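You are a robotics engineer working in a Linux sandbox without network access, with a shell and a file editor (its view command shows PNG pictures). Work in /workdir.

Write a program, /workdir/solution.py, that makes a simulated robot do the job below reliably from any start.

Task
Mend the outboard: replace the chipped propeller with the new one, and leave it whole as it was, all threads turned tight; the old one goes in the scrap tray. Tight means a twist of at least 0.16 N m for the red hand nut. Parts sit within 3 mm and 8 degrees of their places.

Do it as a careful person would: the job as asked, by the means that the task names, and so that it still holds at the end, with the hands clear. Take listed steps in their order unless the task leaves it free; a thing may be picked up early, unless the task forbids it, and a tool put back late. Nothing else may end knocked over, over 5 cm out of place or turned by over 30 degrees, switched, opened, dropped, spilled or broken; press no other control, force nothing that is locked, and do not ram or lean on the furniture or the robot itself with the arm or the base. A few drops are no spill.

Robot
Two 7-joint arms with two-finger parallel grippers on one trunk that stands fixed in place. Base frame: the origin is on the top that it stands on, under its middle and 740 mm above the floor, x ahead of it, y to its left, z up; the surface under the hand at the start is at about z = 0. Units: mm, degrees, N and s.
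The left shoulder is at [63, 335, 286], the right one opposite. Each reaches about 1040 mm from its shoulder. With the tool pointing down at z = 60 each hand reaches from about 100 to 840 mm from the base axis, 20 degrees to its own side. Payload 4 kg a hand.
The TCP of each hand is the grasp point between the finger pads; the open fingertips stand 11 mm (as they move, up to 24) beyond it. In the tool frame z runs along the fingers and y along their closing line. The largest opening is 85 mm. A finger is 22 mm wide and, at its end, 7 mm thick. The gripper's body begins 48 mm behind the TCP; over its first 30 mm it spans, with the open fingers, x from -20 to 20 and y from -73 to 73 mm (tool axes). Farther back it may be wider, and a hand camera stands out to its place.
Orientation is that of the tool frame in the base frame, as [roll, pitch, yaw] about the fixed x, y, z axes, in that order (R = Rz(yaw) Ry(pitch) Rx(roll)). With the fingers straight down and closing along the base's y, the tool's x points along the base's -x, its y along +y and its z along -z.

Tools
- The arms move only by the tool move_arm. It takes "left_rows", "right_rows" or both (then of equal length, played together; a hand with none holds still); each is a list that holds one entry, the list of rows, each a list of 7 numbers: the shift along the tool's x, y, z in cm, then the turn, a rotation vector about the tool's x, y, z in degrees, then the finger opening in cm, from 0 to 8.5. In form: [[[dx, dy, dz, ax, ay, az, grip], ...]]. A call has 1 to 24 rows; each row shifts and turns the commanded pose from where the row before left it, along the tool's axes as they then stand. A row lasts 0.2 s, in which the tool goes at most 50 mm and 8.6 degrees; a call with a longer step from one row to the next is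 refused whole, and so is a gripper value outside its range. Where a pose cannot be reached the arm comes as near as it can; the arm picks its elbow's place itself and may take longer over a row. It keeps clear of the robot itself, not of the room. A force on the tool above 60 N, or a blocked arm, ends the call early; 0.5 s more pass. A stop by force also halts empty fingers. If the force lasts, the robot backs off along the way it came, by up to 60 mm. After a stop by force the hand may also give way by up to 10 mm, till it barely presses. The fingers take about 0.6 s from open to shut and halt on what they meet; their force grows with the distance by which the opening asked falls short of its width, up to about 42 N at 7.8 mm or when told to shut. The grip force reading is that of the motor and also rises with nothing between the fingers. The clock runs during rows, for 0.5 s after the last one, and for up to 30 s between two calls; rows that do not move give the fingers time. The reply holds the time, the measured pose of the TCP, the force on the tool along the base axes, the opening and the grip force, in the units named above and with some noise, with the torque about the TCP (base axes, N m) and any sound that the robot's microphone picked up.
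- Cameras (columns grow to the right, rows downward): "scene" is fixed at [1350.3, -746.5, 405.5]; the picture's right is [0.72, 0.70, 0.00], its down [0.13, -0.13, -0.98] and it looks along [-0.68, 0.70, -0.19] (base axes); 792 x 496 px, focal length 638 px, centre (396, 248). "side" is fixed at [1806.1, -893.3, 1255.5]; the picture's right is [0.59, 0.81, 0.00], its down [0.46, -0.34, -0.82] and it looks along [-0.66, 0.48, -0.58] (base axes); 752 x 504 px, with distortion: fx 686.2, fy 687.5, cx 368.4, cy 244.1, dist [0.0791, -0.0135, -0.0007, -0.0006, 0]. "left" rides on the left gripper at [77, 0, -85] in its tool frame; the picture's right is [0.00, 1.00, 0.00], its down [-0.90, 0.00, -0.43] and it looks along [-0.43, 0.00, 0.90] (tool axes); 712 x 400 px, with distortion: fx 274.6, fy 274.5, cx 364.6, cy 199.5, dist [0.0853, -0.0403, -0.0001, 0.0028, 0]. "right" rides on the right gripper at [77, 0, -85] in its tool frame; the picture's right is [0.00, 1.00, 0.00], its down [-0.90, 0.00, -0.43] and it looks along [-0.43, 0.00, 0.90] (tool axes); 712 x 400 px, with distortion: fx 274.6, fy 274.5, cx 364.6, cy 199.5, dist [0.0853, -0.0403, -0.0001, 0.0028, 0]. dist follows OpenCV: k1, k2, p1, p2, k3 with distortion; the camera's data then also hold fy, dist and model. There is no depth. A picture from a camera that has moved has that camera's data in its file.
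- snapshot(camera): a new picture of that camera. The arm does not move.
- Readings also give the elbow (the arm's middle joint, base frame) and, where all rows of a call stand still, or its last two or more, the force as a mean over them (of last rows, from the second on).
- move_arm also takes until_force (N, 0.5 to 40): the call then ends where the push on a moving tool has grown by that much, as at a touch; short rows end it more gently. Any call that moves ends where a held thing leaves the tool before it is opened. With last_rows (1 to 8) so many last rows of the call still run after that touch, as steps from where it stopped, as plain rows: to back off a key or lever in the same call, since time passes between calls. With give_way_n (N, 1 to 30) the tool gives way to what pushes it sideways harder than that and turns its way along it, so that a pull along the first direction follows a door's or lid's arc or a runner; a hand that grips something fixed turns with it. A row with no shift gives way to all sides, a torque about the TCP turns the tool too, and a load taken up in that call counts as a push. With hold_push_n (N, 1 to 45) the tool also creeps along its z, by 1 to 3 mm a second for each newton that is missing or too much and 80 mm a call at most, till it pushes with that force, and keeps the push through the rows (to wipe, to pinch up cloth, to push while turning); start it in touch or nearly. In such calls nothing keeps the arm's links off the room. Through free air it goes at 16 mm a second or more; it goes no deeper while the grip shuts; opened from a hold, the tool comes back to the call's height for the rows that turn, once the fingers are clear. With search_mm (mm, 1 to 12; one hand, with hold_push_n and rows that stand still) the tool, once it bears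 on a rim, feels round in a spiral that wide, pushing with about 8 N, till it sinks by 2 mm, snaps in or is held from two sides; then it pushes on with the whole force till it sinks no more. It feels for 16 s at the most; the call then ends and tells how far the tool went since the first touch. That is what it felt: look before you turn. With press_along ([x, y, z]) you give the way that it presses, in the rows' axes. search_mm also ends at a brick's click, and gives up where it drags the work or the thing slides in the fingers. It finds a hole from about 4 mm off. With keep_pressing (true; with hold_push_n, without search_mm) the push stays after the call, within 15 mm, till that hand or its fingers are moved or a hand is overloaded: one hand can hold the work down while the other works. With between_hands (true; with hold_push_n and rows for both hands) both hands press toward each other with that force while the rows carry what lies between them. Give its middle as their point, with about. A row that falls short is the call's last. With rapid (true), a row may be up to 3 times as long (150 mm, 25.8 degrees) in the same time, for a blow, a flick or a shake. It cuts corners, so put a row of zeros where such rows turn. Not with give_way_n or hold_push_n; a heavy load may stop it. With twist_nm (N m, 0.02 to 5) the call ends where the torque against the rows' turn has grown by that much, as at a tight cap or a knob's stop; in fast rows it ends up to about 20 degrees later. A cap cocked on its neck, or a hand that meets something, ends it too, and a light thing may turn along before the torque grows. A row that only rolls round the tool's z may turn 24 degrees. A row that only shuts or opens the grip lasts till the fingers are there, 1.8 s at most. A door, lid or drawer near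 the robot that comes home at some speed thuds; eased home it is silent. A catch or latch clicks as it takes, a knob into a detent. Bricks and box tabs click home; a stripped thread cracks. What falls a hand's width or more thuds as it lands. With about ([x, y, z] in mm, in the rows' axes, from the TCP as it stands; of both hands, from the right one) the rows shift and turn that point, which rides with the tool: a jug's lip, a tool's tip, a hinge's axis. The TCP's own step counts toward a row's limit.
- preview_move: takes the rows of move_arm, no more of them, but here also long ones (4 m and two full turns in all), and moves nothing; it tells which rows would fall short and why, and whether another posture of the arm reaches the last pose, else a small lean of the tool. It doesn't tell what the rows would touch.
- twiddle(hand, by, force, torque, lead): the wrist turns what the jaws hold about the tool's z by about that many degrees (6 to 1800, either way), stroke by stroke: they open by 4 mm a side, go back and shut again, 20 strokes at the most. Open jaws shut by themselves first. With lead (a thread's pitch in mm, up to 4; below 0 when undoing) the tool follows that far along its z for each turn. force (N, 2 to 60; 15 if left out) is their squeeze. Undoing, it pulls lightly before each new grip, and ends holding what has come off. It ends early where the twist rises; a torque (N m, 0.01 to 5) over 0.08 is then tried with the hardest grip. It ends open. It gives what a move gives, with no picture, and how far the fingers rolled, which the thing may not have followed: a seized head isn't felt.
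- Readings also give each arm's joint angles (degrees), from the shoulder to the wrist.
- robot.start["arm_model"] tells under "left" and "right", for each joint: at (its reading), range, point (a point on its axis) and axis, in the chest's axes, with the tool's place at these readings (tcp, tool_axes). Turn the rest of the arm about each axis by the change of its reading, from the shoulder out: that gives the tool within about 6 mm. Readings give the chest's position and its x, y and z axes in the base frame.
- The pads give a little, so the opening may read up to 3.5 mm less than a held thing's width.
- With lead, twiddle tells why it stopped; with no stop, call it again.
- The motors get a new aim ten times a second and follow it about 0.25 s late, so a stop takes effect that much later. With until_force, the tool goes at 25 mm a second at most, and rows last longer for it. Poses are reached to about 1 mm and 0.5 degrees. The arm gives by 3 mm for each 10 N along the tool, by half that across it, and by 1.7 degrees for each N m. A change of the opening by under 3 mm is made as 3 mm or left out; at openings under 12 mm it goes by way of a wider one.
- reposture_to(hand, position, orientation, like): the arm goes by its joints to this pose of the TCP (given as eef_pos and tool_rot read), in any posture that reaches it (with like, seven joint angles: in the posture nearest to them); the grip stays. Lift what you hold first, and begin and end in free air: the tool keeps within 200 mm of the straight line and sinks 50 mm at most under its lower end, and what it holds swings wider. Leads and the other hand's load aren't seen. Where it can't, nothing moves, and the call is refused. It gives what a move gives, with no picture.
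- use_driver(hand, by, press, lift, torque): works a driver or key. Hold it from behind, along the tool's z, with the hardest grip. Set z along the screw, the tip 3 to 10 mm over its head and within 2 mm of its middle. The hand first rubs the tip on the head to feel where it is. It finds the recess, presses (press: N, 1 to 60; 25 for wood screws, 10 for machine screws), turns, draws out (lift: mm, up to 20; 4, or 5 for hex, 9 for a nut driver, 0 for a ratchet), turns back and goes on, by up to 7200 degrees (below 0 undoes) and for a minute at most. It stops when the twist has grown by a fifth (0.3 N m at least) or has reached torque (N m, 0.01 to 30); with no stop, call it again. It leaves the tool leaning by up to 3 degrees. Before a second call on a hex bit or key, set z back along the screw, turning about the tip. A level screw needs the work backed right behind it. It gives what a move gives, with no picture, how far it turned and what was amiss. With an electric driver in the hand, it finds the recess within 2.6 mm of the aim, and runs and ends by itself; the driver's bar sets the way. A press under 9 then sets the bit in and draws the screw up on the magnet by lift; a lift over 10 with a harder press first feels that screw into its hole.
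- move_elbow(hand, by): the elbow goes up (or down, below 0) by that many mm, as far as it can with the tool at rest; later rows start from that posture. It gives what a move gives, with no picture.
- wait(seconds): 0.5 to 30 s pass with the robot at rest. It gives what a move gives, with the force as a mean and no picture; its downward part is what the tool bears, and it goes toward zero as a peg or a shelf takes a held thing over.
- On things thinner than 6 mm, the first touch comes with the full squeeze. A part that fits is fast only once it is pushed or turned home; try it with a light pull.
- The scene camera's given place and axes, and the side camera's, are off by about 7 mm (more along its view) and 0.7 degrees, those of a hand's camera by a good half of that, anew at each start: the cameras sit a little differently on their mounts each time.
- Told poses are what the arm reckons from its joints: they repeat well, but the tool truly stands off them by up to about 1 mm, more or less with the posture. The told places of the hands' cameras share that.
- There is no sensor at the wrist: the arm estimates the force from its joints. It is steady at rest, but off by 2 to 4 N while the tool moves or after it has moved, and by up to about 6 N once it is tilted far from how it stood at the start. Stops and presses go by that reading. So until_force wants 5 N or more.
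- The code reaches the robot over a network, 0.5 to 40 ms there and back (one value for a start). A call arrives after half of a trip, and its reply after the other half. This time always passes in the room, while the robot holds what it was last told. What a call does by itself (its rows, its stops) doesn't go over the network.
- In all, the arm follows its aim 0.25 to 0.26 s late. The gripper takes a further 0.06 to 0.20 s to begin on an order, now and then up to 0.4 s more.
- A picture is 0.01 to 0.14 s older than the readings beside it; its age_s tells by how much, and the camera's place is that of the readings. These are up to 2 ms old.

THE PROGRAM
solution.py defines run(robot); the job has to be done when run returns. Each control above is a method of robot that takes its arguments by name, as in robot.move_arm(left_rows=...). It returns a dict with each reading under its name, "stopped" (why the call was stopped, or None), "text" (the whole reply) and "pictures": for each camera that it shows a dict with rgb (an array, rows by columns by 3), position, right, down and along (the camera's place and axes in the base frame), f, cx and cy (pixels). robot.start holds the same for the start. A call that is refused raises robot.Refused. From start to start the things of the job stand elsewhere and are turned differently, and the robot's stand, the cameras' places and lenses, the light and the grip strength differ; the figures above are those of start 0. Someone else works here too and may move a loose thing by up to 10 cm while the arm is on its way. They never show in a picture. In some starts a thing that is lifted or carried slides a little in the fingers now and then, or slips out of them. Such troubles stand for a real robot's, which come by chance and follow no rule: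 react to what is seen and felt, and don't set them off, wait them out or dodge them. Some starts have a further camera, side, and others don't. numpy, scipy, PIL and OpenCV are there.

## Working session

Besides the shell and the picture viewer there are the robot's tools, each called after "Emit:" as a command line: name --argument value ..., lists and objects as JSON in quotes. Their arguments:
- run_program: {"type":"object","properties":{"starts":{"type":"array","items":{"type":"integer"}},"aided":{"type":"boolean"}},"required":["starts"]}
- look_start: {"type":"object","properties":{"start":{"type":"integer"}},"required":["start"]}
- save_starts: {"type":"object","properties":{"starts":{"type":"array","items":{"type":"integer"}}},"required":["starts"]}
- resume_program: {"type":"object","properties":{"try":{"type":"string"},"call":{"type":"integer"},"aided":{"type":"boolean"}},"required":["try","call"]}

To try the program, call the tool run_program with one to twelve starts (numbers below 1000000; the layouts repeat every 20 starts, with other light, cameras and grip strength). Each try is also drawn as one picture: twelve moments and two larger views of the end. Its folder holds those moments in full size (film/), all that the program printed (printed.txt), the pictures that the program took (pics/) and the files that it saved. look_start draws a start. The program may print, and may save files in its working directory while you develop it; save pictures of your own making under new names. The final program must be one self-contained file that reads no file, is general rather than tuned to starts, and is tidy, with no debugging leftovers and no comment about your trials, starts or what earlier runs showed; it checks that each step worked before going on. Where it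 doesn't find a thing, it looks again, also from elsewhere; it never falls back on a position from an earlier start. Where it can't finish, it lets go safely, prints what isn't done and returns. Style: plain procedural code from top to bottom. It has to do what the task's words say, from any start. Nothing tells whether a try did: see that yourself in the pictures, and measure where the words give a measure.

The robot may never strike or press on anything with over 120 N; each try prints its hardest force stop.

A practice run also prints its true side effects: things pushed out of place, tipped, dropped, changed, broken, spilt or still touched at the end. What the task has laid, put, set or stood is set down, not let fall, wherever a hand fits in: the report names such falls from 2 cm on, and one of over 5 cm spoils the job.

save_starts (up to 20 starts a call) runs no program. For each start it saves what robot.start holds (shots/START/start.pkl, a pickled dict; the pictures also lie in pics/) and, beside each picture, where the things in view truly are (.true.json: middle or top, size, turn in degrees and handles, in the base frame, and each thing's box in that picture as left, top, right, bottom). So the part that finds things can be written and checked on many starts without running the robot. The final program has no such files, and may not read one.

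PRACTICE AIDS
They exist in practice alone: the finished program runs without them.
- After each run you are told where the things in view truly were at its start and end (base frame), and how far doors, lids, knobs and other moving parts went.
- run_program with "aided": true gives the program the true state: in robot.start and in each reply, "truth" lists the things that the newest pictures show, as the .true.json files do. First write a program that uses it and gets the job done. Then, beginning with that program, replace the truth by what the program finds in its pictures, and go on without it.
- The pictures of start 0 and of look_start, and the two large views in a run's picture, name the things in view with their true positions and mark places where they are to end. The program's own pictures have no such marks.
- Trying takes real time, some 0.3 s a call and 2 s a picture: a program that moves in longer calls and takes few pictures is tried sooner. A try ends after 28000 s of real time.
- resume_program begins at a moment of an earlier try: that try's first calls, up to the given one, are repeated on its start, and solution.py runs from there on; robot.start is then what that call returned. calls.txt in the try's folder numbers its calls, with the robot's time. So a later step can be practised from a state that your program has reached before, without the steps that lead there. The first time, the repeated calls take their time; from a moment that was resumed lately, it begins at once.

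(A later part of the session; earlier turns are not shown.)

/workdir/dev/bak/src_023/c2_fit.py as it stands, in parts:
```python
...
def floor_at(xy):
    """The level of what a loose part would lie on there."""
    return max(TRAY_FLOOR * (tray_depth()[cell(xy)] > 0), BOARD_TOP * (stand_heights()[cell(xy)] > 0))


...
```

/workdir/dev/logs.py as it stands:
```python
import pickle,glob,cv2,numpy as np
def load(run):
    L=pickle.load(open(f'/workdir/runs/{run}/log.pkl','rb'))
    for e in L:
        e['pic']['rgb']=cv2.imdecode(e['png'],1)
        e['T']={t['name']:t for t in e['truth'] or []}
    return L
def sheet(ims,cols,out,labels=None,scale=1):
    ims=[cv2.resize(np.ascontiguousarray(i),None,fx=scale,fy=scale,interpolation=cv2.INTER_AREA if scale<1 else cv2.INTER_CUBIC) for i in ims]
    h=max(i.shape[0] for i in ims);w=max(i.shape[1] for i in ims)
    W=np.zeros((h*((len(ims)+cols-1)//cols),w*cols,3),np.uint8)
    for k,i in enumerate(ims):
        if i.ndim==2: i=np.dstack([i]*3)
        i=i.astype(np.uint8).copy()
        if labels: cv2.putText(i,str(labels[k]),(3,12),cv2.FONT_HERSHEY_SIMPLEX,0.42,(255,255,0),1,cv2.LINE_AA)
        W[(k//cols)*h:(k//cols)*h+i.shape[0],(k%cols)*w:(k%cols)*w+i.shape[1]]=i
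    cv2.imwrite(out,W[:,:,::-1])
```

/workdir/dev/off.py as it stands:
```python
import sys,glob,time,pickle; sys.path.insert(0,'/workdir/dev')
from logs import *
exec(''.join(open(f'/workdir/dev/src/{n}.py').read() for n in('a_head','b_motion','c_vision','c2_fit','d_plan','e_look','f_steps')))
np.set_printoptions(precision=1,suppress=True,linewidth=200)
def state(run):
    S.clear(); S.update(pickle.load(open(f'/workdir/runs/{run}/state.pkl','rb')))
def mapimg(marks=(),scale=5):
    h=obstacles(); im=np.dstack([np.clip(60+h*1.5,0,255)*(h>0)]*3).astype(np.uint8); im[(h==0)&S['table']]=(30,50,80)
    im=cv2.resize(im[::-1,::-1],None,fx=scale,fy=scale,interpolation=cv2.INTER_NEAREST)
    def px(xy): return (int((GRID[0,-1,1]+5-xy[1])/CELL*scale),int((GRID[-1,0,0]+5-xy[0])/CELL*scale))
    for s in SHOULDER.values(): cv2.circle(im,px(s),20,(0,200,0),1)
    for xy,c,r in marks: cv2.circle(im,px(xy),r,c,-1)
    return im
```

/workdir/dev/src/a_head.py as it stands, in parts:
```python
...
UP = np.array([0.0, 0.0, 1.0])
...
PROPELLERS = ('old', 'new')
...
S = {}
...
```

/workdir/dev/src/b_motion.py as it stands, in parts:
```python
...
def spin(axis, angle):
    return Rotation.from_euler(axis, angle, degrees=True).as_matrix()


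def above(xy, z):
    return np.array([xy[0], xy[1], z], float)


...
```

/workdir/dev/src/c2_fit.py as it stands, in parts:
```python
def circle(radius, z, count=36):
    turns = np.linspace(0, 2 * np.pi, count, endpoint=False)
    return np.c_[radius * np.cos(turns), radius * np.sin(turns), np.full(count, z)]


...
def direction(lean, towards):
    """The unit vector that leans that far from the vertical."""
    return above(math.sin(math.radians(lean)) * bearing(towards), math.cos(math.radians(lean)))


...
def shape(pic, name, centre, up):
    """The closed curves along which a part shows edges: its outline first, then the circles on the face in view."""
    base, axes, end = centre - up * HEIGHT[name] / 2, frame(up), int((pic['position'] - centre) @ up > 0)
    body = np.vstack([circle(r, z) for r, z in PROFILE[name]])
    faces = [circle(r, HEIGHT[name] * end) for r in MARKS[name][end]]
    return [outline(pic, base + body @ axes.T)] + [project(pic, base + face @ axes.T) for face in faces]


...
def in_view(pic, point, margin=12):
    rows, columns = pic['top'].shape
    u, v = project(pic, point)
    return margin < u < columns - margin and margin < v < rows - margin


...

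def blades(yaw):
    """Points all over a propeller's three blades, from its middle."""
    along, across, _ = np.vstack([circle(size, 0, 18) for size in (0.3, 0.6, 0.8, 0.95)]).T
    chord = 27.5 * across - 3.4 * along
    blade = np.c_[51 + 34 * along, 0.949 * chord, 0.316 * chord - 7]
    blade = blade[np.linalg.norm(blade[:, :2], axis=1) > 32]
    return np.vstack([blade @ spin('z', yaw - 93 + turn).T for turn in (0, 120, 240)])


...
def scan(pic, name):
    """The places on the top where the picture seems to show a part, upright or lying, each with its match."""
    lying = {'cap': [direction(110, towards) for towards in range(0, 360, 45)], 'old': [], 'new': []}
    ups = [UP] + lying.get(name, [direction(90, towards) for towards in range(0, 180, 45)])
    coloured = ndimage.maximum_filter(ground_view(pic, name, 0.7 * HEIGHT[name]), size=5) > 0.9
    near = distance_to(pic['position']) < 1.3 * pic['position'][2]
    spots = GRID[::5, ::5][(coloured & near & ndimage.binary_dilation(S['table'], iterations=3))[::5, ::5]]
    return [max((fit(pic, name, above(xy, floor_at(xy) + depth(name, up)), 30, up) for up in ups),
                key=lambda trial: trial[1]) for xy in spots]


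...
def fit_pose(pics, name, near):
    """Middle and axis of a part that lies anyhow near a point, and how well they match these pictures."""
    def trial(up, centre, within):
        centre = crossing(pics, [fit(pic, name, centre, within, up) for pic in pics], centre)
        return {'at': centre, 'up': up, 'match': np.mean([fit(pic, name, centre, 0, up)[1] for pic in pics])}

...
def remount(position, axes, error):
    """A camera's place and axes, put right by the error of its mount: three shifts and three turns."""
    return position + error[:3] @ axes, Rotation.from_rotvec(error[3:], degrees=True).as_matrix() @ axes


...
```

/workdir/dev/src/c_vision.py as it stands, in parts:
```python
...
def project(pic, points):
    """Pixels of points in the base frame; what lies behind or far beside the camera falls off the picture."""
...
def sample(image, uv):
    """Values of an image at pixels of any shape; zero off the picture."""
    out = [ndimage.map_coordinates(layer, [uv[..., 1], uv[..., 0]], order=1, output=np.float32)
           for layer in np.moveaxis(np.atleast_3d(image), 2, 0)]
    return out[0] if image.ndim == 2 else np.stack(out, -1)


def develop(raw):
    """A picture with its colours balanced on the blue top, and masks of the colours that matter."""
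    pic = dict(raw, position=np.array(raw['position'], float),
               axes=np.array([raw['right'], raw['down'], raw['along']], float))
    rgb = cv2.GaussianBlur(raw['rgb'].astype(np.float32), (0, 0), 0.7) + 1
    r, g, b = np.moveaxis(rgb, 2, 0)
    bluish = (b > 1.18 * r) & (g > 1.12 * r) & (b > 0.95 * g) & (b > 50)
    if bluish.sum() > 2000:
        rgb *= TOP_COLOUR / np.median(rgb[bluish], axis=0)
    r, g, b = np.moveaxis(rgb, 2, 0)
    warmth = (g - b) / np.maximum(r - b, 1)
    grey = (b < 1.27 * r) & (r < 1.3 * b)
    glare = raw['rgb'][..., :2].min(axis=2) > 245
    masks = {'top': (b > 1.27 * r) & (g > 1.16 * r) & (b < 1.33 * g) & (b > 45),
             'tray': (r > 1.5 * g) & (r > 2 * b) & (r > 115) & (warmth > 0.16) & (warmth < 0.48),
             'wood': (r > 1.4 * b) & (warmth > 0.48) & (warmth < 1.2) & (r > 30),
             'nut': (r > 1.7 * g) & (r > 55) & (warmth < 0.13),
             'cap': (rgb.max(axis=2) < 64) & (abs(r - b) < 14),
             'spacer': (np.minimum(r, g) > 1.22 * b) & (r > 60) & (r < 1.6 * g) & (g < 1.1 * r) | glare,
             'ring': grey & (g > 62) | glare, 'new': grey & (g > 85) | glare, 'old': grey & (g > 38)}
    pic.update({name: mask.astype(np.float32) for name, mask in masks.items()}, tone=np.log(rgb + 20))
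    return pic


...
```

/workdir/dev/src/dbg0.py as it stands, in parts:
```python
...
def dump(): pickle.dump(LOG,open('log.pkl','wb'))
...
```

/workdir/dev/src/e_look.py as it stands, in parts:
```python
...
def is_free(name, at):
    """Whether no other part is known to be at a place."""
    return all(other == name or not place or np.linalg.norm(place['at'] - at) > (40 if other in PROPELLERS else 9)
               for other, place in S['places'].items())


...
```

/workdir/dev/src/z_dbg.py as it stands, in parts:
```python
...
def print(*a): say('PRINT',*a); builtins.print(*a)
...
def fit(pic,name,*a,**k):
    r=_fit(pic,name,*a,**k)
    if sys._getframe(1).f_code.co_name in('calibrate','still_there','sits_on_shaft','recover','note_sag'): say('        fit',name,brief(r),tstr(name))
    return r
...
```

```bash
cd /workdir; for s in 71 78 64 61; do echo == $s; grep "fit_pose\|DROP" runs/029_start$s/log.txt | sed 's/< fit_pose((pic pic pic)//; s/  */ /g' | cut -c1-170 | tail -n 14; done
```

```text
== 71
 782.3 DROP spacer r [683.3,-181.2,174.2] [10,0] F[0.8,0.9,1.2] Tz0.12 gap84.8 j[13,52,0,49,0,79,-3] dshaft 181
 814.3 spacer [668.4, -161.1, 6.0]) = {at=[668.6, -159.8, 4.9] up=[0.0, -0.1, 1.0] match=0.50} | T[669.0,-160.0,6.0] y-12.0 t0
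 839.1 DROP spacer r [699.2,-229.9,134.9] [9,0] F[-0.8,-0.6,0.3] Tz-0.01 gap85.3 j[10,55,4,51,-4,75,2] dshaft 231
 872.0 spacer [487.7, -481.7, 14.8]) = {at=[494.3, -470.2, -5.8] up=[-1.0, 0.0, 0.1] match=0.23} | T[706.0,-236.0,15.0] y30.0 t90
 893.1 spacer [735.9, -452.1, 14.8]) = {at=[738.9, -462.8, 1.4] up=[-1.0, 0.0, 0.2] match=0.17} | T[706.0,-236.0,15.0] y30.0 t90
 938.3 spacer [521.4, 112.7, 14.8]) = {at=[522.1, 119.0, 29.5] up=[-1.0, 0.0, 0.0] match=0.17} | T[706.0,-236.0,15.0] y30.0 t90
 955.6 spacer [520.7, 133.8, 14.8]) = {at=[521.6, 145.6, 36.7] up=[-1.0, 0.0, 0.0] match=0.25} | T[706.0,-236.0,15.0] y30.0 t90
 974.5 spacer [520.9, 147.4, 26.8]) = {at=[521.6, 142.0, 30.3] up=[1.0, 0.0, 0.0] match=0.30} | T[706.0,-236.0,15.0] y30.0 t90
1020.1 spacer [697.8, -60.5, 14.8]) = {at=[677.6, -61.7, 20.3] up=[-1.0, 0.0, -0.1] match=0.20} | T[706.0,-236.0,15.0] y30.0 t90
1041.0 spacer [520.6, 135.8, 14.8]) = {at=[521.9, 135.6, -20.3] up=[-1.0, 0.0, 0.0] match=0.26} | T[706.0,-236.0,15.0] y30.0 t90
1058.1 spacer [520.0, 154.9, 26.8]) = {at=[533.6, 160.3, 26.4] up=[0.0, 1.0, 0.3] match=0.21} | T[706.0,-236.0,15.0] y30.0 t90
1094.7 spacer [520.8, 105.0, 14.8]) = {at=[520.6, 113.4, 22.5] up=[-1.0, 0.0, 0.0] match=0.20} | T[706.0,-236.0,15.0] y30.0 t90
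1112.7 spacer [521.9, 36.5, 14.8]) = {at=[518.2, 40.8, 27.9] up=[1.0, 0.0, 0.2] match=0.16} | T[706.0,-236.0,15.0] y30.0 t90
1141.9 spacer [659.2, 99.2, 26.8]) = {at=[650.4, 97.2, 47.4] up=[-0.9, -0.0, 0.4] match=0.31} | T[706.0,-236.0,15.0] y30.0 t90
== 78
 495.0 spacer [437.0, 233.2, 26.8]) = {at=[455.4, 234.1, 25.8] up=[0.0, -0.9, 0.4] match=0.17} | T[383.0,422.0,6.0] y12.0 t180
 532.0 spacer [385.8, 424.1, 6.0]) = {at=[377.4, 426.8, -0.9] up=[0.5, -0.2, 0.9] match=0.31} | T[383.0,422.0,6.0] y12.0 t180
 557.0 spacer [347.3, 92.0, 26.8]) = {at=[347.9, 67.6, 41.1] up=[-0.0, -1.0, -0.2] match=0.27} | T[383.0,422.0,6.0] y12.0 t180
 606.0 spacer [440.3, 74.2, 14.8]) = {at=[414.1, 73.6, 9.5] up=[0.0, 0.9, 0.4] match=0.20} | T[383.0,422.0,6.0] y12.0 t180
 624.7 spacer [393.2, 74.2, 26.8]) = {at=[392.1, 66.5, 25.7] up=[0.0, 0.9, 0.4] match=0.26} | T[383.0,422.0,6.0] y12.0 t180
 676.7 spacer [385.8, 424.9, 6.0]) = {at=[377.9, 426.3, -0.0] up=[0.5, -0.2, 0.9] match=0.31} | T[383.0,422.0,6.0] y12.0 t180
 698.5 spacer [425.4, 210.7, 26.8]) = {at=[423.0, 226.8, 17.6] up=[0.0, 1.0, 0.1] match=0.16} | T[383.0,422.0,6.0] y12.0 t180
 717.7 spacer [436.4, 106.2, 26.8]) = {at=[437.6, 84.7, 42.5] up=[-0.0, -0.9, 0.3] match=0.14} | T[383.0,422.0,6.0] y12.0 t180
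 758.5 spacer [343.8, 88.7, 26.8]) = {at=[360.0, 69.9, 26.2] up=[-0.0, -1.0, -0.2] match=0.29} | T[383.0,422.0,6.0] y12.0 t180
 808.4 spacer [444.0, 74.7, 14.8]) = {at=[447.2, 73.5, 13.0] up=[-0.0, -1.0, 0.1] match=0.22} | T[383.0,422.0,6.0] y12.0 t180
 825.5 spacer [392.4, 74.6, 14.8]) = {at=[383.7, 63.2, 30.8] up=[0.0, 0.9, 0.4] match=0.20} | T[383.0,422.0,6.0] y12.0 t180
 846.8 spacer [385.7, 424.3, 6.0]) = {at=[378.2, 426.9, -0.2] up=[0.4, -0.3, 0.9] match=0.31} | T[383.0,422.0,6.0] y12.0 t180
 888.4 spacer [346.1, 90.6, 26.8]) = {at=[332.5, 70.7, 22.0] up=[-0.0, -1.0, -0.2] match=0.28} | T[383.0,422.0,6.0] y12.0 t180
 938.8 spacer [386.9, 424.3, 6.0]) = {at=[378.1, 426.8, -0.3] up=[0.4, -0.3, 0.9] match=0.32} | T[383.0,422.0,6.0] y12.0 t180
== 64
 58.4 new [260.0, 560.0, 26.0]) = {at=[258.9, 562.7, 25.8] up=[0.0, 0.0, 1.0] match=0.49} | T[258.0,562.0,26.0] y-144.0 t0
 96.8 DROP cap l [318.9,429.6,196.8] [-32,0] F[1.7,1.2,1.2] Tz0.1 gap85.3 j[-28,5,-6,124,1,51,52] dshaft 200
 125.2 cap [314.3, 409.5, 15.0]) = {at=[315.0, 409.7, 14.8] up=[-0.0, -0.0, 1.0] match=0.58} | T[314.0,410.0,15.0] y-122.0 t0
 264.7 DROP nut l [282.7,273.7,266.0] [60,0] F[1.6,-0.3,2.4] Tz0.05 gap85.3 j[-12,-8,-22,121,-3,66,-69] dshaft 57
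 294.0 nut [289.9, 289.7, 20.0]) = {at=[291.4, 288.9, 23.2] up=[0.0, -0.0, 1.0] match=0.22} | T[290.0,289.0,22.0] y126.0 t180
 339.0 nut [580.2, -107.1, 16.0]) = {at=[580.2, -107.1, 16.0] up=[0.3, 0.0, 0.9] match=0.00} | T[290.0,289.0,22.0] y126.0 t180
 356.3 nut [627.9, -54.0, 8.0]) = {at=[627.9, -54.0, 8.0] up=[0.3, 0.0, 0.9] match=0.00} | T[290.0,289.0,22.0] y126.0 t180
 435.9 nut [604.8, 0.1, 8.0]) = {at=[604.8, 0.1, 8.0] up=[0.3, 0.0, 0.9] match=0.00} | T[290.0,289.0,22.0] y126.0 t180
 452.9 nut [547.3, -44.1, 16.0]) = {at=[547.3, -44.1, 16.0] up=[0.3, 0.0, 0.9] match=0.00} | T[290.0,289.0,22.0] y126.0 t180
== 61
 61.9 new [490.0, 410.0, 26.0]) = {at=[488.1, 408.8, 24.7] up=[0.0, 0.0, 1.0] match=0.48} | T[489.0,409.0,26.0] y45.0 t0
 97.4 DROP cap l [349.5,339.8,181.2] [2,0] F[0.6,0.5,-0.2] Tz0.04 gap84.7 j[-22,9,-23,124,5,48,-5] dshaft 191
 126.5 cap [235.6, 307.9, 15.0]) = {at=[231.9, 307.3, 11.6] up=[-0.1, -0.0, 1.0] match=0.50} | T[233.0,308.0,15.0] y-20.0 t0
 174.2 cap [350.0, 310.0, 15.0]) = {at=[349.8, 303.9, 10.0] up=[-0.0, -0.1, 1.0] match=0.45} | T[350.0,307.0,15.0] y81.0 t0
 197.7 DROP cap l [349.7,340.7,135.1] [2,0] F[-0.6,-0.9,-1.9] Tz0.07 gap85.2 j[16,14,22,130,-9,38,11] dshaft 192
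 226.6 cap [355.1, 343.1, 15.0]) = {at=[351.9, 341.2, 11.8] up=[-0.0, -0.1, 1.0] match=0.48} | T[352.0,342.0,15.0] y109.0 t0
 369.4 DROP nut l [449.7,300.3,188.1] [56,0] F[0.3,-1.0,0.6] Tz0.24 gap85.2 j[48,28,61,109,-28,60,-30] dshaft 192
 394.4 nut [452.5, 314.7, 8.0]) = {at=[448.6, 313.4, 5.6] up=[0.0, 0.0, 1.0] match=0.50} | T[449.0,314.0,8.0] y-85.0 t0
 440.8 DROP ring l [357.5,222.9,265.7] [-43,0] F[0.4,-1.2,-0.7] Tz0.01 gap85.2 j[20,4,0,111,0,65,24] dshaft 78
 480.6 ring [214.8, 11.0, 19.2]) = {at=[214.8, 11.0, 19.2] up=[0.3, 0.0, 0.9] match=0.00} | T[452.0,379.0,6.0] y-73.0 t180
 503.9 ring [525.8, 461.2, 19.2]) = {at=[524.3, 458.5, 18.5] up=[0.9, -0.4, 0.3] match=0.21} | T[452.0,379.0,6.0] y-73.0 t180
 525.7 ring [456.3, 380.1, 5.5]) = {at=[456.1, 377.0, 13.1] up=[0.0, 0.0, 1.0] match=0.39} | T[452.0,379.0,6.0] y-73.0 t180
```

```bash
cd /workdir; cat > dev/v3.py <<'EOF'
# views of pictures taken before given times: run t1,t2 n
exec(open('/workdir/dev/off.py').read())
ims=[];labs=[]
for spec in sys.argv[2:]:
    r,t,n=spec.split(':'); L=load(r)
    for e in [e for e in L if e['t']<=float(t)+0.01][-int(n):]:
        ims.append(e['pic']['rgb']); labs.append(f"{r} {e['t']}")
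sheet(ims,3,'dev/m.png',labs,float(sys.argv[1]))
EOF
grep -n "travel\|find" runs/029_start71/log.txt | awk -F: '$2+0>839 && $2+0<875' | cut -c1-120; python dev/v3.py 0.7 029_start71:855:3 029_start78:532:3 029_start64:294:3 029_start61:525.7:3
```

```text
324: 839.1   < travel([700.1, -230.0, 135.4] 8.88 0) = EXC Lost  | r [699.2,-229.9,134.9] [9,0] F[-0.8,-0.6,0.3] Tz-0.01
328: 841.4  > find(spacer [699.2, -229.9, 134.9])
329: 845.0   < travel([639.2, -229.9, 260.0] -81.10) = None | r [639.3,-229.7,259.7] [-81,0] F[1.2,-0.1,0.8] Tz0.07 gap8
330: 848.9   < travel([639.2, -229.9, 260.0] 8.90) = None | r [639.2,-230.0,259.8] [9,0] F[0.4,0.8,1.3] Tz0.06 gap85.3 j
331: 852.6   < travel([639.2, -229.9, 260.0] 98.90) = None | r [639.3,-229.8,259.7] [99,0] F[0.1,0.7,0.8] Tz0.04 gap85.3
333: 864.4    < travel([487.7, -481.7, 94.8] 70.46) = None | r [486.8,-481.4,94.8] [70,0] F[1.1,0.2,0.9] Tz0.01 gap85.3 
334: 868.1    < travel([487.7, -481.7, 94.8] -19.54) = None | r [488.4,-481.9,94.2] [-19,0] F[-0.4,-0.1,1.3] Tz0.02 gap8
335: 872.0    < travel([487.7, -481.7, 94.8] -109.54) = None | r [487.6,-482.5,94.7] [-110,0] F[0.1,0.6,0.3] Tz0.03 gap8
```

View /workdir/dev/m.png

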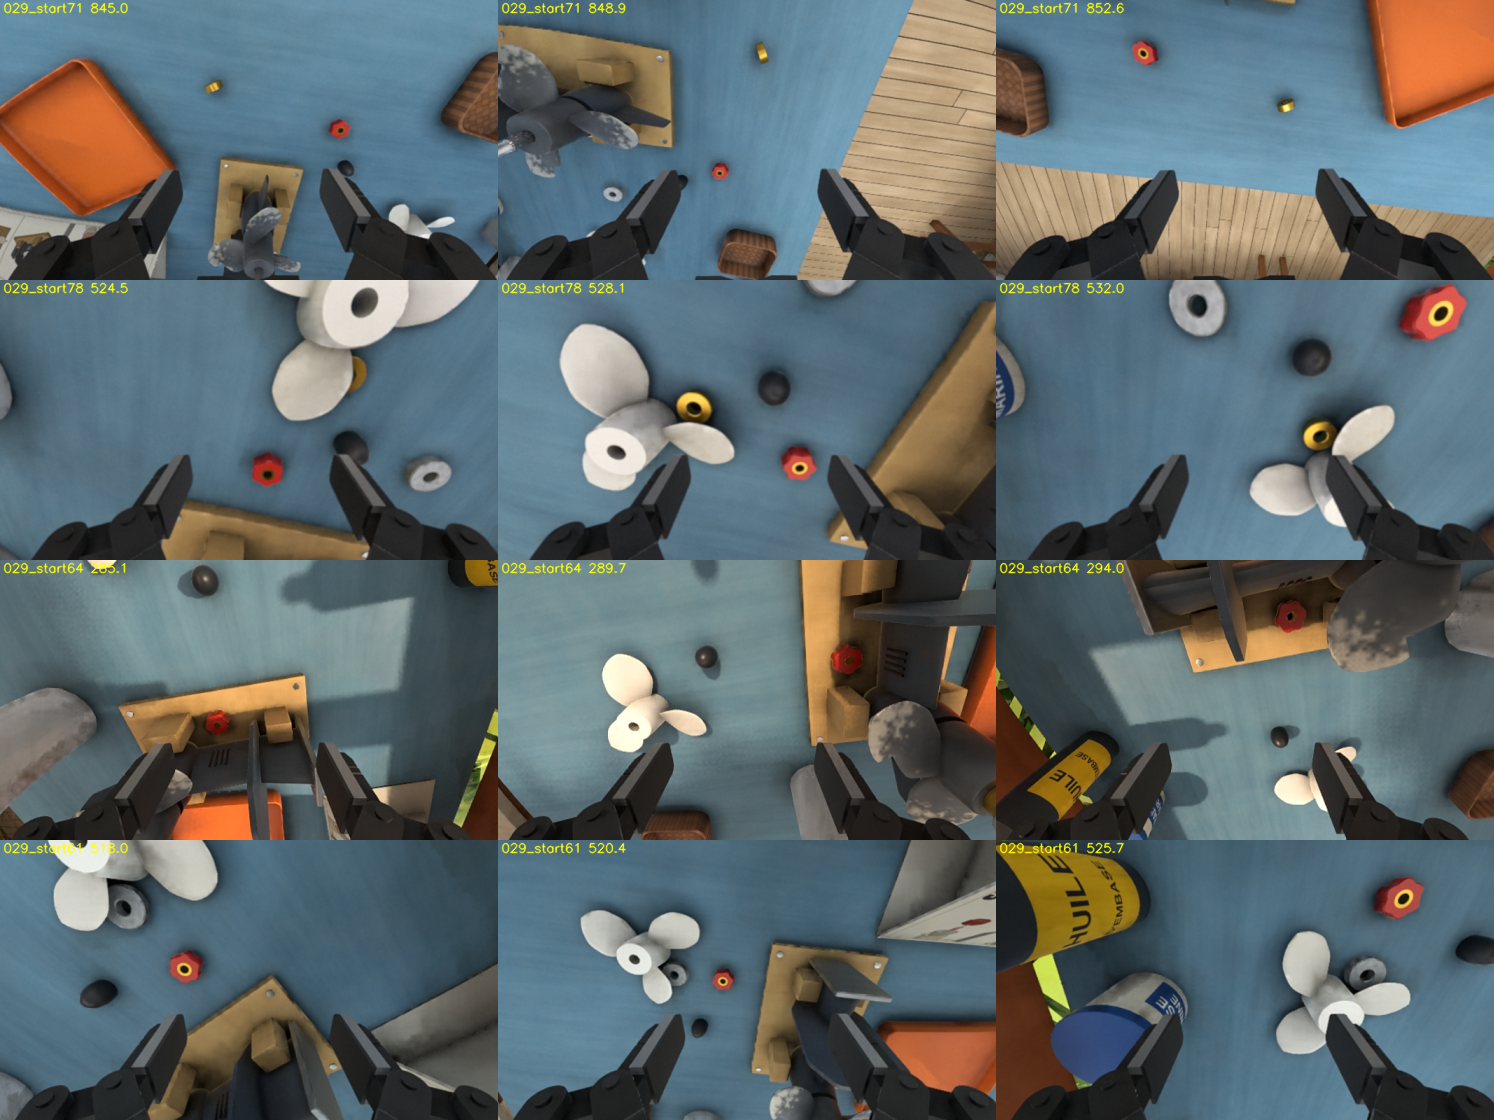

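```bash
cd /workdir; cat > dev/t20.py <<'EOF'
exec(open('/workdir/dev/off.py').read())
state('029_start71'); L=load('029_start71')
E=[e for e in L if 844<e['t']<853]; ims=[]
for e in E:
    p=develop(e['pic']); p['position'],p['axes']=remount(p['position'],p['axes'],e['mount'])
    at=np.array([706,-236,15.])
    print([(a.round(),round(float(m),2)) for a,m in sorted(scan(p,'spacer'),key=lambda s:-s[1])[:4]])
    print([round(float(fit(p,'spacer',at,10,direction(90,t))[1]),2) for t in range(0,180,15)])
    u,v=project(p,at)
    ims+= [cv2.getRectSubPix(p['rgb'],(60,60),(float(u),float(v))),cv2.getRectSubPix(p['spacer']*255,(60,60),(float(u),float(v)))]
sheet(ims,6,'dev/m.png',None,4)
EOF
python dev/t20.py
```

```text
[(array([ 706., -237.,   15.]), 0.21), (array([532., 114.,  27.]), 0.21), (array([550., -20.,  27.]), 0.2), (array([550., -20.,  27.]), 0.2)]
[0.03, 0.04, 0.03, 0.03, 0.03, 0.03, 0.05, 0.18, 0.35, 0.21, 0.07, 0.03]
[(array([ 488., -482.,   15.]), 0.44), (array([ 736., -452.,   15.]), 0.36), (array([ 330., -480.,   15.]), 0.35), (array([ 371., -451.,   15.]), 0.34)]
[0.02, 0.02, 0.04, 0.04, 0.04, 0.05, 0.09, 0.23, 0.43, 0.19, 0.06, 0.0]
[(array([ 958., -446.,   15.]), 0.55), (array([ 646., -454.,   15.]), 0.3), (array([ 846., -484.,   15.]), 0.27), (array([ 824., -453.,   15.]), 0.25)]
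[0.03, 0.02, 0.05, 0.0, 0.02, 0.05, 0.08, 0.16, 0.23, 0.14, 0.08, 0.07]
```

View /workdir/dev/m.png

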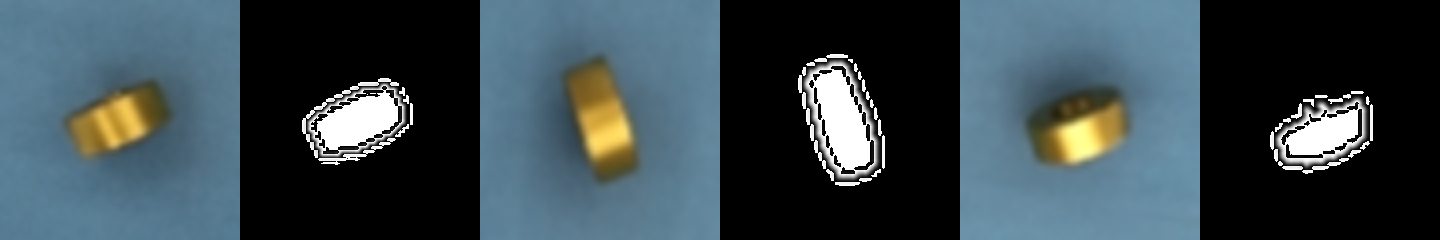

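```bash
cd /workdir; cat > dev/t21.py <<'EOF'
exec(open('/workdir/dev/off.py').read())
runs=[r.split('/')[-1] for p in('023','024','026','027','029') for r in sorted(glob.glob(f'runs/{p}_*'))]
im=np.zeros((600,900,3),np.uint8); B=[];W=[]
for r in runs:
    try: L=load(r); st=pickle.load(open(f'runs/{r}/state.pkl','rb'))
    except Exception as e: continue
    for e in L[::2]:
        if not e['T']: continue
        p=develop(e['pic']); p['position'],p['axes']=remount(p['position'],p['axes'],e['mount'])
        rgb=np.exp(p['tone'])-20
        t=e['T'].get('brass spacer')
        if t and e['held']!='spacer' and t['centre'][2]<30 and in_view(p,np.array(t['centre'],float),30):
            c=np.array(t['centre'],float); up=UP
            if t['tilt'] in(0,180): pts=c+np.vstack([circle(10.5,6,16)])
            else: pts=c+np.vstack([circle(2,8,8),circle(1,0,8)])
            uv=project(p,pts)
            if sample(p['spacer'],uv).mean()>0.6: B.append(np.median(sample(rgb,uv),axis=0))
        pts=np.array([above(st['shaft']+spin('z',st['stand_yaw'])[:2,:2]@xy,12) for xy in ((70,-50),(-70,-50),(70,60),(-70,60),(85,0),(-85,0),(85,100),(-85,100))])
        for q in pts:
            if in_view(p,q) and sample(p['spacer'],project(p,q)[None])[0]>0.9: W.append(sample(rgb,project(p,q)[None])[0])
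B=np.array(B);W=np.array(W); print(len(B),len(W))
for X,c in((W,(0,160,255)),(B,(255,255,0))):
    for r,g,b in X: cv2.circle(im,(int(b/r*900),int((1.15-g/r)*1000)),1,c,-1)
    print(np.percentile(X[:,2]/X[:,0],[1,5,25,50,75,95,99]).round(2).tolist(),np.percentile(X[:,2]/X[:,1],[1,5,25,50,75,95,99]).round(2).tolist())
pickle.dump((B,W),open('dev/bw.pkl','wb'))
sheet([im],1,'dev/m.png')
EOF
time python dev/t21.py
```

```text
163 3315
[0.46, 0.5, 0.52, 0.54, 0.57, 0.65, 0.7] [0.59, 0.64, 0.65, 0.67, 0.69, 0.75, 0.79]
[0.15, 0.22, 0.27, 0.31, 0.37, 0.52, 0.72] [0.22, 0.32, 0.36, 0.39, 0.45, 0.6, 0.7]
real	0m57.728s
user	0m56.394s
sys	0m0.888s
```

View /workdir/dev/m.png

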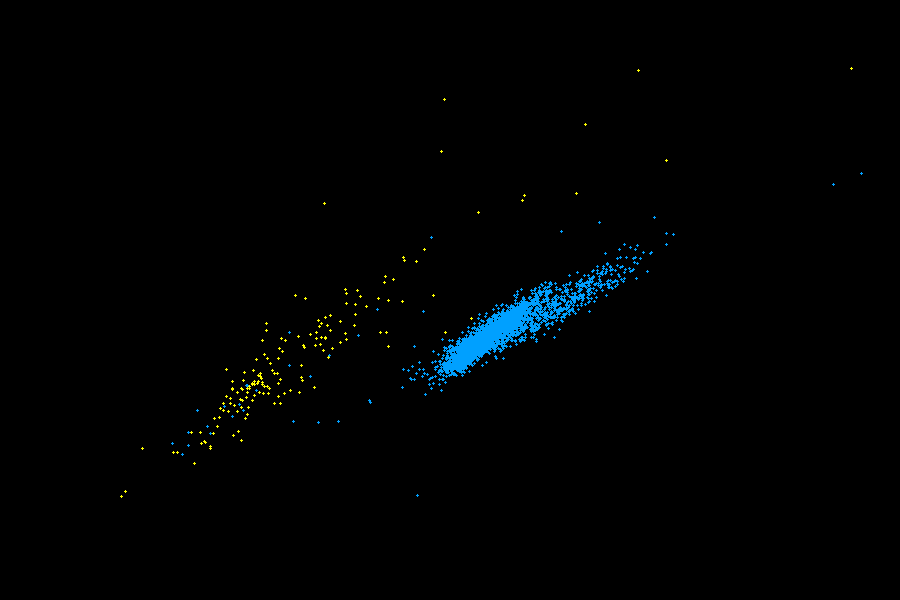

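```bash
cd /workdir; cat > dev/t22.py <<'EOF'
exec(open('/workdir/dev/off.py').read())
runs=[r.split('/')[-1] for p in('014','015','017','022','023','024','026','027','029') for r in sorted(glob.glob(f'runs/{p}_*'))]
out=[];ims=[]
for r in runs:
    try: L=load(r)
    except Exception as e: continue
    for e in L:
        t=e['T'].get('brass spacer')
        if not t or not e['tag'].endswith('spacer') or 'mount' not in e or t['tilt'] not in (0,1,2,180): continue
        p=develop(e['pic']); p['position'],p['axes']=remount(p['position'],p['axes'],e['mount'])
        c=np.array(t['centre'],float)
        m0=fit(p,'spacer',c,7)[1]
        rr,g,b=np.moveaxis(np.exp(p['tone'])-20,2,0); glare=p['rgb'][...,:2].min(axis=2)>245
        p['spacer']=((b<np.where(g>0.93*rr,0.82,0.59)*g)&(rr>60)&(rr<1.6*g)&(g<1.1*rr)|glare).astype(np.float32)
        m1=fit(p,'spacer',c,7)[1]; out.append((m0,m1))
        if m1<m0-0.03:
            u,v=project(p,c); print(r,e['tag'],round(m0,2),round(m1,2)); ims.append(cv2.getRectSubPix(p['rgb'],(100,100),(float(u),float(v))))
print(len(out))
if ims: sheet(ims,10,'dev/m.png')
EOF
time python dev/t22.py
```

```text
197
real	0m33.679s
user	0m32.303s
sys	0m1.012s
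```

```bash
cd /workdir; cat > dev/t23.py <<'EOF'
import glob,re,pickle,numpy as np
for r in sorted(glob.glob('/workdir/runs/0[12]*_start*')):
    try: log=open(r+'/log.txt').read().split('\n'); st=pickle.load(open(r+'/state.pkl','rb'))
    except Exception: continue
    for k,l in enumerate(log):
        if 'left the tool' in l and 'call' in l and not any('DROP' in x for x in log[k-1:k+3]):
            p=re.search(r' [lr] (\[.*?\])',l); p=np.array(eval(p[1])) if p else None
            nm=next((re.search(r'> recover\((\w+)',x)[1] for x in log[k:k+8] if '> recover' in x),'?')
            T=re.search(r'T\[.*',l)
            print(r.split('/')[-1],l[:6],nm,p,'d%.0f'%np.linalg.norm(p[:2]-st['shaft']) if p is not None else '',T[0] if T else '', 'OK' if any('is mended' in x for x in log) else 'FAIL')
EOF
python dev/t23.py
```

```text
022_start0   75.8 cap [391.6  30.8 186.5] d158 T[370.0,1.0,19.0] y97.0 t10 OK
022_start23  252.8 spacer [401.8 112.6 177. ] d170 T[402.0,112.0,6.0] y12.0 t0 OK
022_start23  405.3 spacer [347.6 125.7 137.3] d224 T[355.0,117.0,6.0] y39.0 t0 OK
023_start24  187.7 nut [362.9 313.3 242.8] d148 T[383.0,533.0,21.0] y-31.0 t67 FAIL
023_start37   80.7 cap [ 399.8 -179.7  137.9] d228 T[357.0,-104.0,21.0] y26.0 t33 OK
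023_start38  561.1 cap [418.9 248.8 266.2] d133 T[384.0,176.0,27.0] y71.0 t113 FAIL
026_start37  333.9 new [422.3  25.6 298.6] d202 T[443.0,4.0,29.0] y-173.0 t2 OK
027_start60  335.2 nut [329.3  50.2 135.4] d222 T[376.0,75.0,9.0] y-106.0 t179 FAIL
027_start60  377.4 nut [332.5 100.6  70.4] d229 T[366.0,81.0,8.0] y-86.0 t180 FAIL
027_start67  256.1 ring [599.6 -19.8 242.5] d0 T[600.0,-20.0,188.0] y0.0 t0 FAIL
027_start73  213.3 nut [448.4 329.2 243.4] d143 T[356.0,631.0,54.0] y-105.0 t117 FAIL
```

```bash
cd /workdir; python - <<'EOF'
p='dev/src/c_vision.py'; s=open(p).read()
s=s.replace("""'spacer': (np.minimum(r, g) > 1.22 * b) & (r > 60) & (r < 1.6 * g) & (g < 1.1 * r) | glare,""","""'spacer': (b < np.where(g > 0.93 * r, 0.82, 0.59) * g) & (r > 60) & (r < 1.6 * g) & (g < 1.1 * r) | glare,""")
open(p,'w').write(s)
p='dev/src/c2_fit.py'; s=open(p).read()
s=s.replace("""    lying = {'cap': [direction(110, towards) for towards in range(0, 360, 45)], 'old': [], 'new': []}
    ups = [UP] + lying.get(name, [direction(90, towards) for towards in range(0, 180, 45)])
""","""    lying = {'cap': [direction(110, towards) for towards in range(0, 360, 45)], 'old': [], 'new': []}
    ups = [UP] + lying.get(name, [direction(90, towards) for towards in range(0, 180, 20)])
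""")
open(p,'w').write(s)
EOF
cat > dev/t24.py <<'EOF'
# scan quality over all search pictures of drop runs: rank of the true place, top false score
exec(open('/workdir/dev/off.py').read())
import re,multiprocessing as mp
NAMES={'cap':'black cone cap','nut':'red hand nut','ring':'zinc anode ring','spacer':'brass spacer','old':'chipped propeller','new':'new propeller'}
def job(r):
    L=load(r); log=open(f'runs/{r}/log.txt').read().split('\n'); state(r); out=[]
    for k,l in enumerate(log):
        m=re.search(r'^ *([\d.]+) +> find\((\w+)',l)
        if not m or m[2] in PROPELLERS: continue
        t,name=float(m[1]),m[2]; E=[e for e in L if e['t']>t][:3]
        tr=[e['T'][NAMES[name]] for e in [e for e in L if e['t']>t][:6] if NAMES[name] in e['T']]
        if not tr: continue
        T={}
        for e in L:
            if e['t']<=E[-1]['t']: T.update(e['T'])
        S['places']={n:{'at':np.array((T[v]['handles'][0][:2]+T[v]['centre'][2:]) if n in PROPELLERS else T[v]['centre'],float),'up':UP,'yaw':T[v]['yaw']} for n,v in NAMES.items() if n!=name}
        c=np.array(tr[-1]['centre'],float); seen=[]; t0=time.time()
        for e in E:
            p=develop(e['pic']); p['position'],p['axes']=remount(p['position'],p['axes'],e['mount']); seen+=scan(p,name)
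        good=[m for a,m in seen if np.linalg.norm((a-c)[:2])<15]; bad=sorted([(round(float(m),2),a.round().tolist()) for a,m in seen if np.linalg.norm((a-c)[:2])>25 and is_free(name,a)],reverse=True)
        out.append(f"{r} {t} {name} t{tr[-1]['tilt']} z{c[2]:.0f} true {max(good,default=0):.2f} false {bad[:1]} {time.time()-t0:.0f}s")
    return out
with mp.Pool() as P:
    for o in sorted(sum(P.map(job,[r.split('/')[-1] for p in sys.argv[1:] for r in sorted(glob.glob(f'runs/{p}_*'))]),[]),key=lambda o:o.split()[2]): print(o[9:])
EOF
time python dev/t24.py 027 029
```

```text
61 101.4 cap t108 z13 true 0.33 false [(0.23, [507.0, 526.0, 13.0])] 9s
61 636.4 cap t108 z13 true 0.50 false [(0.23, [387.0, 135.0, 25.0])] 8s
61 691.2 cap t108 z13 true 0.42 false [(0.23, [509.0, 526.0, 13.0])] 8s
64 103.3 cap t111 z13 true 0.37 false [(0.3, [125.0, 104.0, 17.0])] 8s
64 206.9 cap t108 z13 true 0.62 false [(0.31, [99.0, 152.0, 13.0])] 7s
69 674.9 cap t0 z15 true 0.59 false [(0.31, [248.0, 111.0, 13.0])] 8s
61 99.6 cap t0 z15 true 0.61 false [(0.23, [389.0, 135.0, 25.0])] 8s
61 199.9 cap t0 z15 true 0.55 false [(0.23, [506.0, 524.0, 13.0])] 8s
64 99.1 cap t0 z15 true 0.65 false [(0.3, [418.0, 676.0, 13.0])] 8s
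71 107.5 cap t108 z13 true 0.38 false [(0.26, [601.0, -4.0, 25.0])] 8s
71 201.8 cap t90 z14 true 0.44 false [(0.28, [367.0, -367.0, 13.0])] 9s
71 243.7 cap t90 z14 true 0.45 false [(0.22, [591.0, -9.0, 25.0])] 9s
75 1022.4 cap t108 z13 true 0.42 false [(0.29, [531.0, 40.0, 25.0])] 9s
75 1080.1 cap t108 z13 true 0.55 false [(0.28, [352.0, -336.0, 13.0])] 9s
78 97.2 cap t0 z15 true 0.51 false [(0.26, [327.0, 130.0, 25.0])] 10s
78 148.8 cap t90 z14 true 0.29 false [(0.23, [225.0, 98.0, 15.0])] 8s
60 234.1 nut t180 z8 true 0.38 false [(0.0, [833.0, 259.0, 16.0])] 1s
60 337.6 nut t180 z8 true 0.37 false [] 2s
60 379.8 nut t180 z8 true 0.39 false [] 2s
60 489.2 nut t90 z17 true 0.36 false [] 1s
62 241.7 nut t0 z8 true 0.52 false [] 1s
62 288.7 nut t0 z8 true 0.47 false [] 1s
70 244.5 nut t90 z17 true 0.47 false [(0.06, [578.0, -78.0, 16.0])] 1s
70 522.5 nut t0 z8 true 0.53 false [] 2s
73 215.7 nut t90 z-723 true 0.00 false [(0.06, [606.0, 41.0, 16.0])] 0s
60 231.7 nut t14 z149 true 0.00 false [(0.22, [523.0, 35.0, 28.0])] 2s
61 371.4 nut t0 z8 true 0.56 false [] 1s
64 270.3 nut t180 z22 true 0.30 false [] 1s
71 575.7 nut t0 z8 true 0.53 false [] 2s
74 223.3 nut t0 z8 true 0.56 false [(0.35, [571.0, -97.0, 16.0])] 3s
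74 275.1 nut t0 z8 true 0.55 false [] 1s
74 619.1 nut t0 z8 true 0.55 false [(0.3, [564.0, -79.0, 16.0])] 2s
75 390.0 nut t180 z8 true 0.37 false [] 1s
62 687.6 ring t180 z6 true 0.60 false [(0.49, [183.0, -229.0, 19.0])] 19s
69 249.7 ring t180 z6 true 0.63 false [(0.47, [366.0, 161.0, 31.0])] 20s
61 443.0 ring t180 z6 true 0.36 false [(0.58, [132.0, 627.0, 19.0])] 29s
67 676.1 ring t0 z6 true 0.61 false [(0.55, [324.0, 365.0, 19.0])] 21s
67 730.6 ring t0 z6 true 0.67 false [(0.53, [411.0, -292.0, 19.0])] 13s
71 644.0 ring t0 z20 true 0.58 false [(0.55, [374.0, -160.0, 19.0])] 24s
74 549.3 ring t0 z6 true 0.71 false [(0.58, [205.0, 174.0, 19.0])] 21s
75 564.0 ring t0 z6 true 0.59 false [(0.48, [865.0, 212.0, 19.0])] 16s
60 1014.7 spacer t0 z6 true 0.68 false [(0.33, [583.0, 28.0, 27.0])] 3s
60 1071.2 spacer t90 z15 true 0.13 false [(0.39, [337.0, 414.0, 15.0])] 2s
62 426.1 spacer t0 z6 true 0.69 false [(0.09, [555.0, -33.0, 27.0])] 1s
62 608.4 spacer t0 z6 true 0.69 false [(0.32, [555.0, -28.0, 27.0])] 1s
67 296.7 spacer t0 z6 true 0.71 false [(0.16, [546.0, -29.0, 27.0])] 2s
70 706.3 spacer t0 z6 true 0.65 false [(0.0, [750.0, 500.0, 6.0])] 2s
70 782.9 spacer t0 z6 true 0.70 false [(0.08, [124.0, 764.0, 15.0])] 1s
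67 284.4 spacer t0 z6 true 0.73 false [(0.13, [553.0, -35.0, 27.0])] 3s
71 784.6 spacer t0 z6 true 0.68 false [(0.1, [553.0, -34.0, 27.0])] 2s
71 841.4 spacer t90 z15 true 0.42 false [(0.14, [549.0, -21.0, 27.0])] 1s
71 991.4 spacer t90 z15 true 0.00 false [(0.41, [598.0, 440.0, 15.0])] 3s
78 426.7 spacer t180 z6 true 0.27 false [(0.05, [179.0, 62.0, 15.0])] 1s
78 577.5 spacer t180 z6 true 0.27 false [(0.01, [212.0, 389.0, 15.0])] 1s
78 645.9 spacer t180 z6 true 0.34 false [(0.0, [700.0, 350.0, 6.0])] 1s
78 778.9 spacer t180 z6 true 0.29 false [(0.0, [700.0, -150.0, 6.0])] 0s
78 908.6 spacer t180 z6 true 0.23 false [] 0s
real	3m1.345s
user	5m49.681s
sys	0m1.367s
```

```bash
cd /workdir; python - <<'EOF'
p='dev/src/c2_fit.py'; s=open(p).read()
s=s.replace('''def blades(yaw):''','''def fit_loose(pic, name, centre, within, up):
    """Like `fit`, for a part that lies by itself: a small one matches less where its colour goes on round it."""
    centre, match = fit(pic, name, centre, within, up)
    if match > 0 and name not in PROPELLERS:
        curve = shape(pic, name, centre, up)[0]
        outward = curve - curve.mean(axis=0)
        match *= 1 - sample(pic[name], curve + 5 * outward / np.linalg.norm(outward, axis=1)[:, None]).mean()
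    return centre, match


def blades(yaw):''')
s=s.replace("return [max((fit(pic, name, above(xy, floor_at(xy)","return [max((fit_loose(pic, name, above(xy, floor_at(xy)")
s=s.replace("'match': np.mean([fit(pic, name, centre, 0, up)[1] for pic in pics])}","'match': np.mean([fit_loose(pic, name, centre, 0, up)[1] for pic in pics])}")
open(p,'w').write(s)
EOF
python dev/t24.py 027 029 | grep -v " nut " | cut -c1-70
cat > dev/t25.py <<'EOF'
exec(open('/workdir/dev/off.py').read())
import re,json,multiprocessing as mp
def job(r):
    L=load(r); log=open(f'runs/{r}/log.txt').read().split('\n'); out=[]
    for k,l in enumerate(log):
        m=re.search(r'^ *([\d.]+) +< fit_pose\(\(([pic ]+)\) (\w+) (\[.*?\])\).*match=([\d.]+).*T(\[.*?\]).* t(\d+)$',l)
        if not m or m[3] in PROPELLERS or float(m[5])<0.1: continue
        t=float(m[1]); E=[e for e in L if e['t']<=t+0.01][-len(m[2].split()):]
        pics=[]
        for e in E:
            p=develop(e['pic']); p['position'],p['axes']=remount(p['position'],p['axes'],e['mount']); pics.append(p)
        near=np.array(json.loads(m[4])); place=fit_pose(pics,m[3],near); c=np.array(json.loads(m[6]))
        out.append((m[3],np.linalg.norm((near-c)[:2])<25,round(float(place['match']),2),r[9:],t,int(m[7]),round(float(np.linalg.norm(place['at']-c)))))
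    return out
with mp.Pool() as P: R=sum(P.map(job,[r.split('/')[-1] for p in sys.argv[1:] for r in sorted(glob.glob(f'runs/{p}_*'))],1),[])
for n in ('cap','nut','ring','spacer'):
    print(n,'true',sorted(x[2:] for x in R if x[0]==n and x[1])[:6],'n',sum(x[0]==n and x[1] for x in R))
    print(n,'false',sorted((x[2:] for x in R if x[0]==n and not x[1]),reverse=True)[:6])
EOF
time python dev/t25.py 029
```

```text
61 101.4 cap t108 z13 true 0.33 false [(0.16, [507.0, 526.0, 13.0])] 1
61 636.4 cap t108 z13 true 0.50 false [(0.16, [199.0, 157.0, 13.0])] 8
61 691.2 cap t108 z13 true 0.42 false [(0.16, [509.0, 526.0, 13.0])] 9
64 103.3 cap t111 z13 true 0.37 false [(0.22, [90.0, 163.0, 13.0])] 8s
64 206.9 cap t108 z13 true 0.62 false [(0.24, [99.0, 152.0, 13.0])] 8s
69 674.9 cap t0 z15 true 0.59 false [(0.29, [248.0, 111.0, 13.0])] 8s
61 99.6 cap t0 z15 true 0.61 false [(0.16, [507.0, 524.0, 13.0])] 8s
61 199.9 cap t0 z15 true 0.55 false [(0.16, [506.0, 524.0, 13.0])] 8s
64 99.1 cap t0 z15 true 0.65 false [(0.22, [89.0, 162.0, 13.0])] 8s
71 107.5 cap t108 z13 true 0.38 false [(0.17, [601.0, -4.0, 25.0])] 8s
71 201.8 cap t90 z14 true 0.44 false [(0.16, [645.0, -157.0, 13.0])] 8
71 243.7 cap t90 z14 true 0.45 false [(0.16, [422.0, -235.0, 13.0])] 8
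75 1022.4 cap t108 z13 true 0.39 false [(0.26, [531.0, 40.0, 25.0])] 9
75 1080.1 cap t108 z13 true 0.55 false [(0.17, [350.0, -296.0, 13.0])]
78 97.2 cap t0 z15 true 0.51 false [(0.15, [327.0, 130.0, 25.0])] 9s
78 148.8 cap t90 z14 true 0.29 false [(0.16, [225.0, 98.0, 15.0])] 8s
62 687.6 ring t180 z6 true 0.60 false [(0.3, [187.0, -226.0, 19.0])] 2
69 249.7 ring t180 z6 true 0.63 false [(0.38, [366.0, 161.0, 31.0])] 2
61 443.0 ring t180 z6 true 0.24 false [(0.33, [132.0, 627.0, 19.0])] 2
67 676.1 ring t0 z6 true 0.61 false [(0.34, [323.0, 378.0, 19.0])] 20s
67 730.6 ring t0 z6 true 0.67 false [(0.37, [409.0, -179.0, 19.0])] 12
71 644.0 ring t0 z20 true 0.58 false [(0.35, [488.0, -195.0, 19.0])] 2
74 549.3 ring t0 z6 true 0.71 false [(0.36, [292.0, 533.0, 19.0])] 20s
75 564.0 ring t0 z6 true 0.59 false [(0.35, [865.0, 212.0, 19.0])] 16s
60 1014.7 spacer t0 z6 true 0.68 false [(0.21, [496.0, 29.0, 27.0])] 3
60 1071.2 spacer t90 z15 true 0.13 false [(0.18, [634.0, 487.0, 15.0])
62 426.1 spacer t0 z6 true 0.69 false [(0.09, [555.0, -33.0, 27.0])] 1
62 608.4 spacer t0 z6 true 0.69 false [(0.25, [555.0, -28.0, 27.0])] 1
67 296.7 spacer t0 z6 true 0.71 false [(0.12, [708.0, -230.0, 15.0])] 
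70 706.3 spacer t0 z6 true 0.65 false [(0.0, [750.0, 500.0, 6.0])] 2s
70 782.9 spacer t0 z6 true 0.70 false [(0.07, [124.0, 764.0, 15.0])] 1
67 284.4 spacer t0 z6 true 0.73 false [(0.1, [553.0, -35.0, 27.0])] 3s
71 784.6 spacer t0 z6 true 0.68 false [(0.1, [553.0, -34.0, 27.0])] 2s
71 841.4 spacer t90 z15 true 0.42 false [(0.13, [549.0, -22.0, 27.0])]
71 991.4 spacer t90 z15 true 0.00 false [(0.24, [598.0, 440.0, 15.0])]
78 426.7 spacer t180 z6 true 0.27 false [(0.05, [179.0, 62.0, 15.0])] 
78 577.5 spacer t180 z6 true 0.27 false [(0.01, [212.0, 389.0, 15.0])]
78 645.9 spacer t180 z6 true 0.34 false [(0.0, [700.0, 350.0, 6.0])] 1
78 778.9 spacer t180 z6 true 0.29 false [(0.0, [700.0, -150.0, 6.0])] 
78 908.6 spacer t180 z6 true 0.23 false [] 0s
cap true [(0.29, '75', 1054.3, 108, 2), (0.35, '78', 174.2, 90, 4), (0.44, '75', 1108.1, 108, 2), (0.45, '61', 174.2, 0, 6), (0.46, '71', 230.8, 90, 1), (0.46, '71', 270.9, 90, 1)] n 15
cap false []
nut true [(0.22, '64', 294.0, 180, 2), (0.34, '75', 412.0, 180, 2), (0.39, '75', 357.6, 90, 1), (0.41, '71', 549.4, 90, 1), (0.41, '75', 465.5, 90, 1), (0.46, '74', 641.3, 0, 1)] n 11
nut false [(0.35, '71', 497.5, 0, 326), (0.33, '75', 300.6, 0, 264), (0.33, '75', 260.8, 0, 299)]
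ring true [(0.27, '61', 525.7, 180, 8), (0.46, '75', 592.2, 0, 3), (0.51, '71', 678.3, 0, 1), (0.54, '71', 738.1, 0, 2), (0.56, '67', 706.4, 0, 1), (0.56, '67', 755.8, 0, 2)] n 7
ring false [(0.48, '75', 645.9, 0, 97), (0.11, '61', 503.9, 180, 120)]
spacer true [(0.31, '78', 532.0, 180, 10), (0.31, '78', 676.7, 180, 9), (0.31, '78', 846.8, 180, 9), (0.32, '78', 938.8, 180, 9), (0.5, '71', 814.3, 0, 1), (0.6, '67', 312.9, 0, 1)] n 6
spacer false [(0.0, '78', 888.4, 180, 334), (0.0, '78', 825.5, 180, 348), (0.0, '78', 808.4, 180, 353), (0.0, '78', 758.5, 180, 336), (0.0, '78', 717.7, 180, 321), (0.0, '78', 698.5, 180, 217)]
real	4m20.289s
user	7m15.515s
sys	0m0.985s
```

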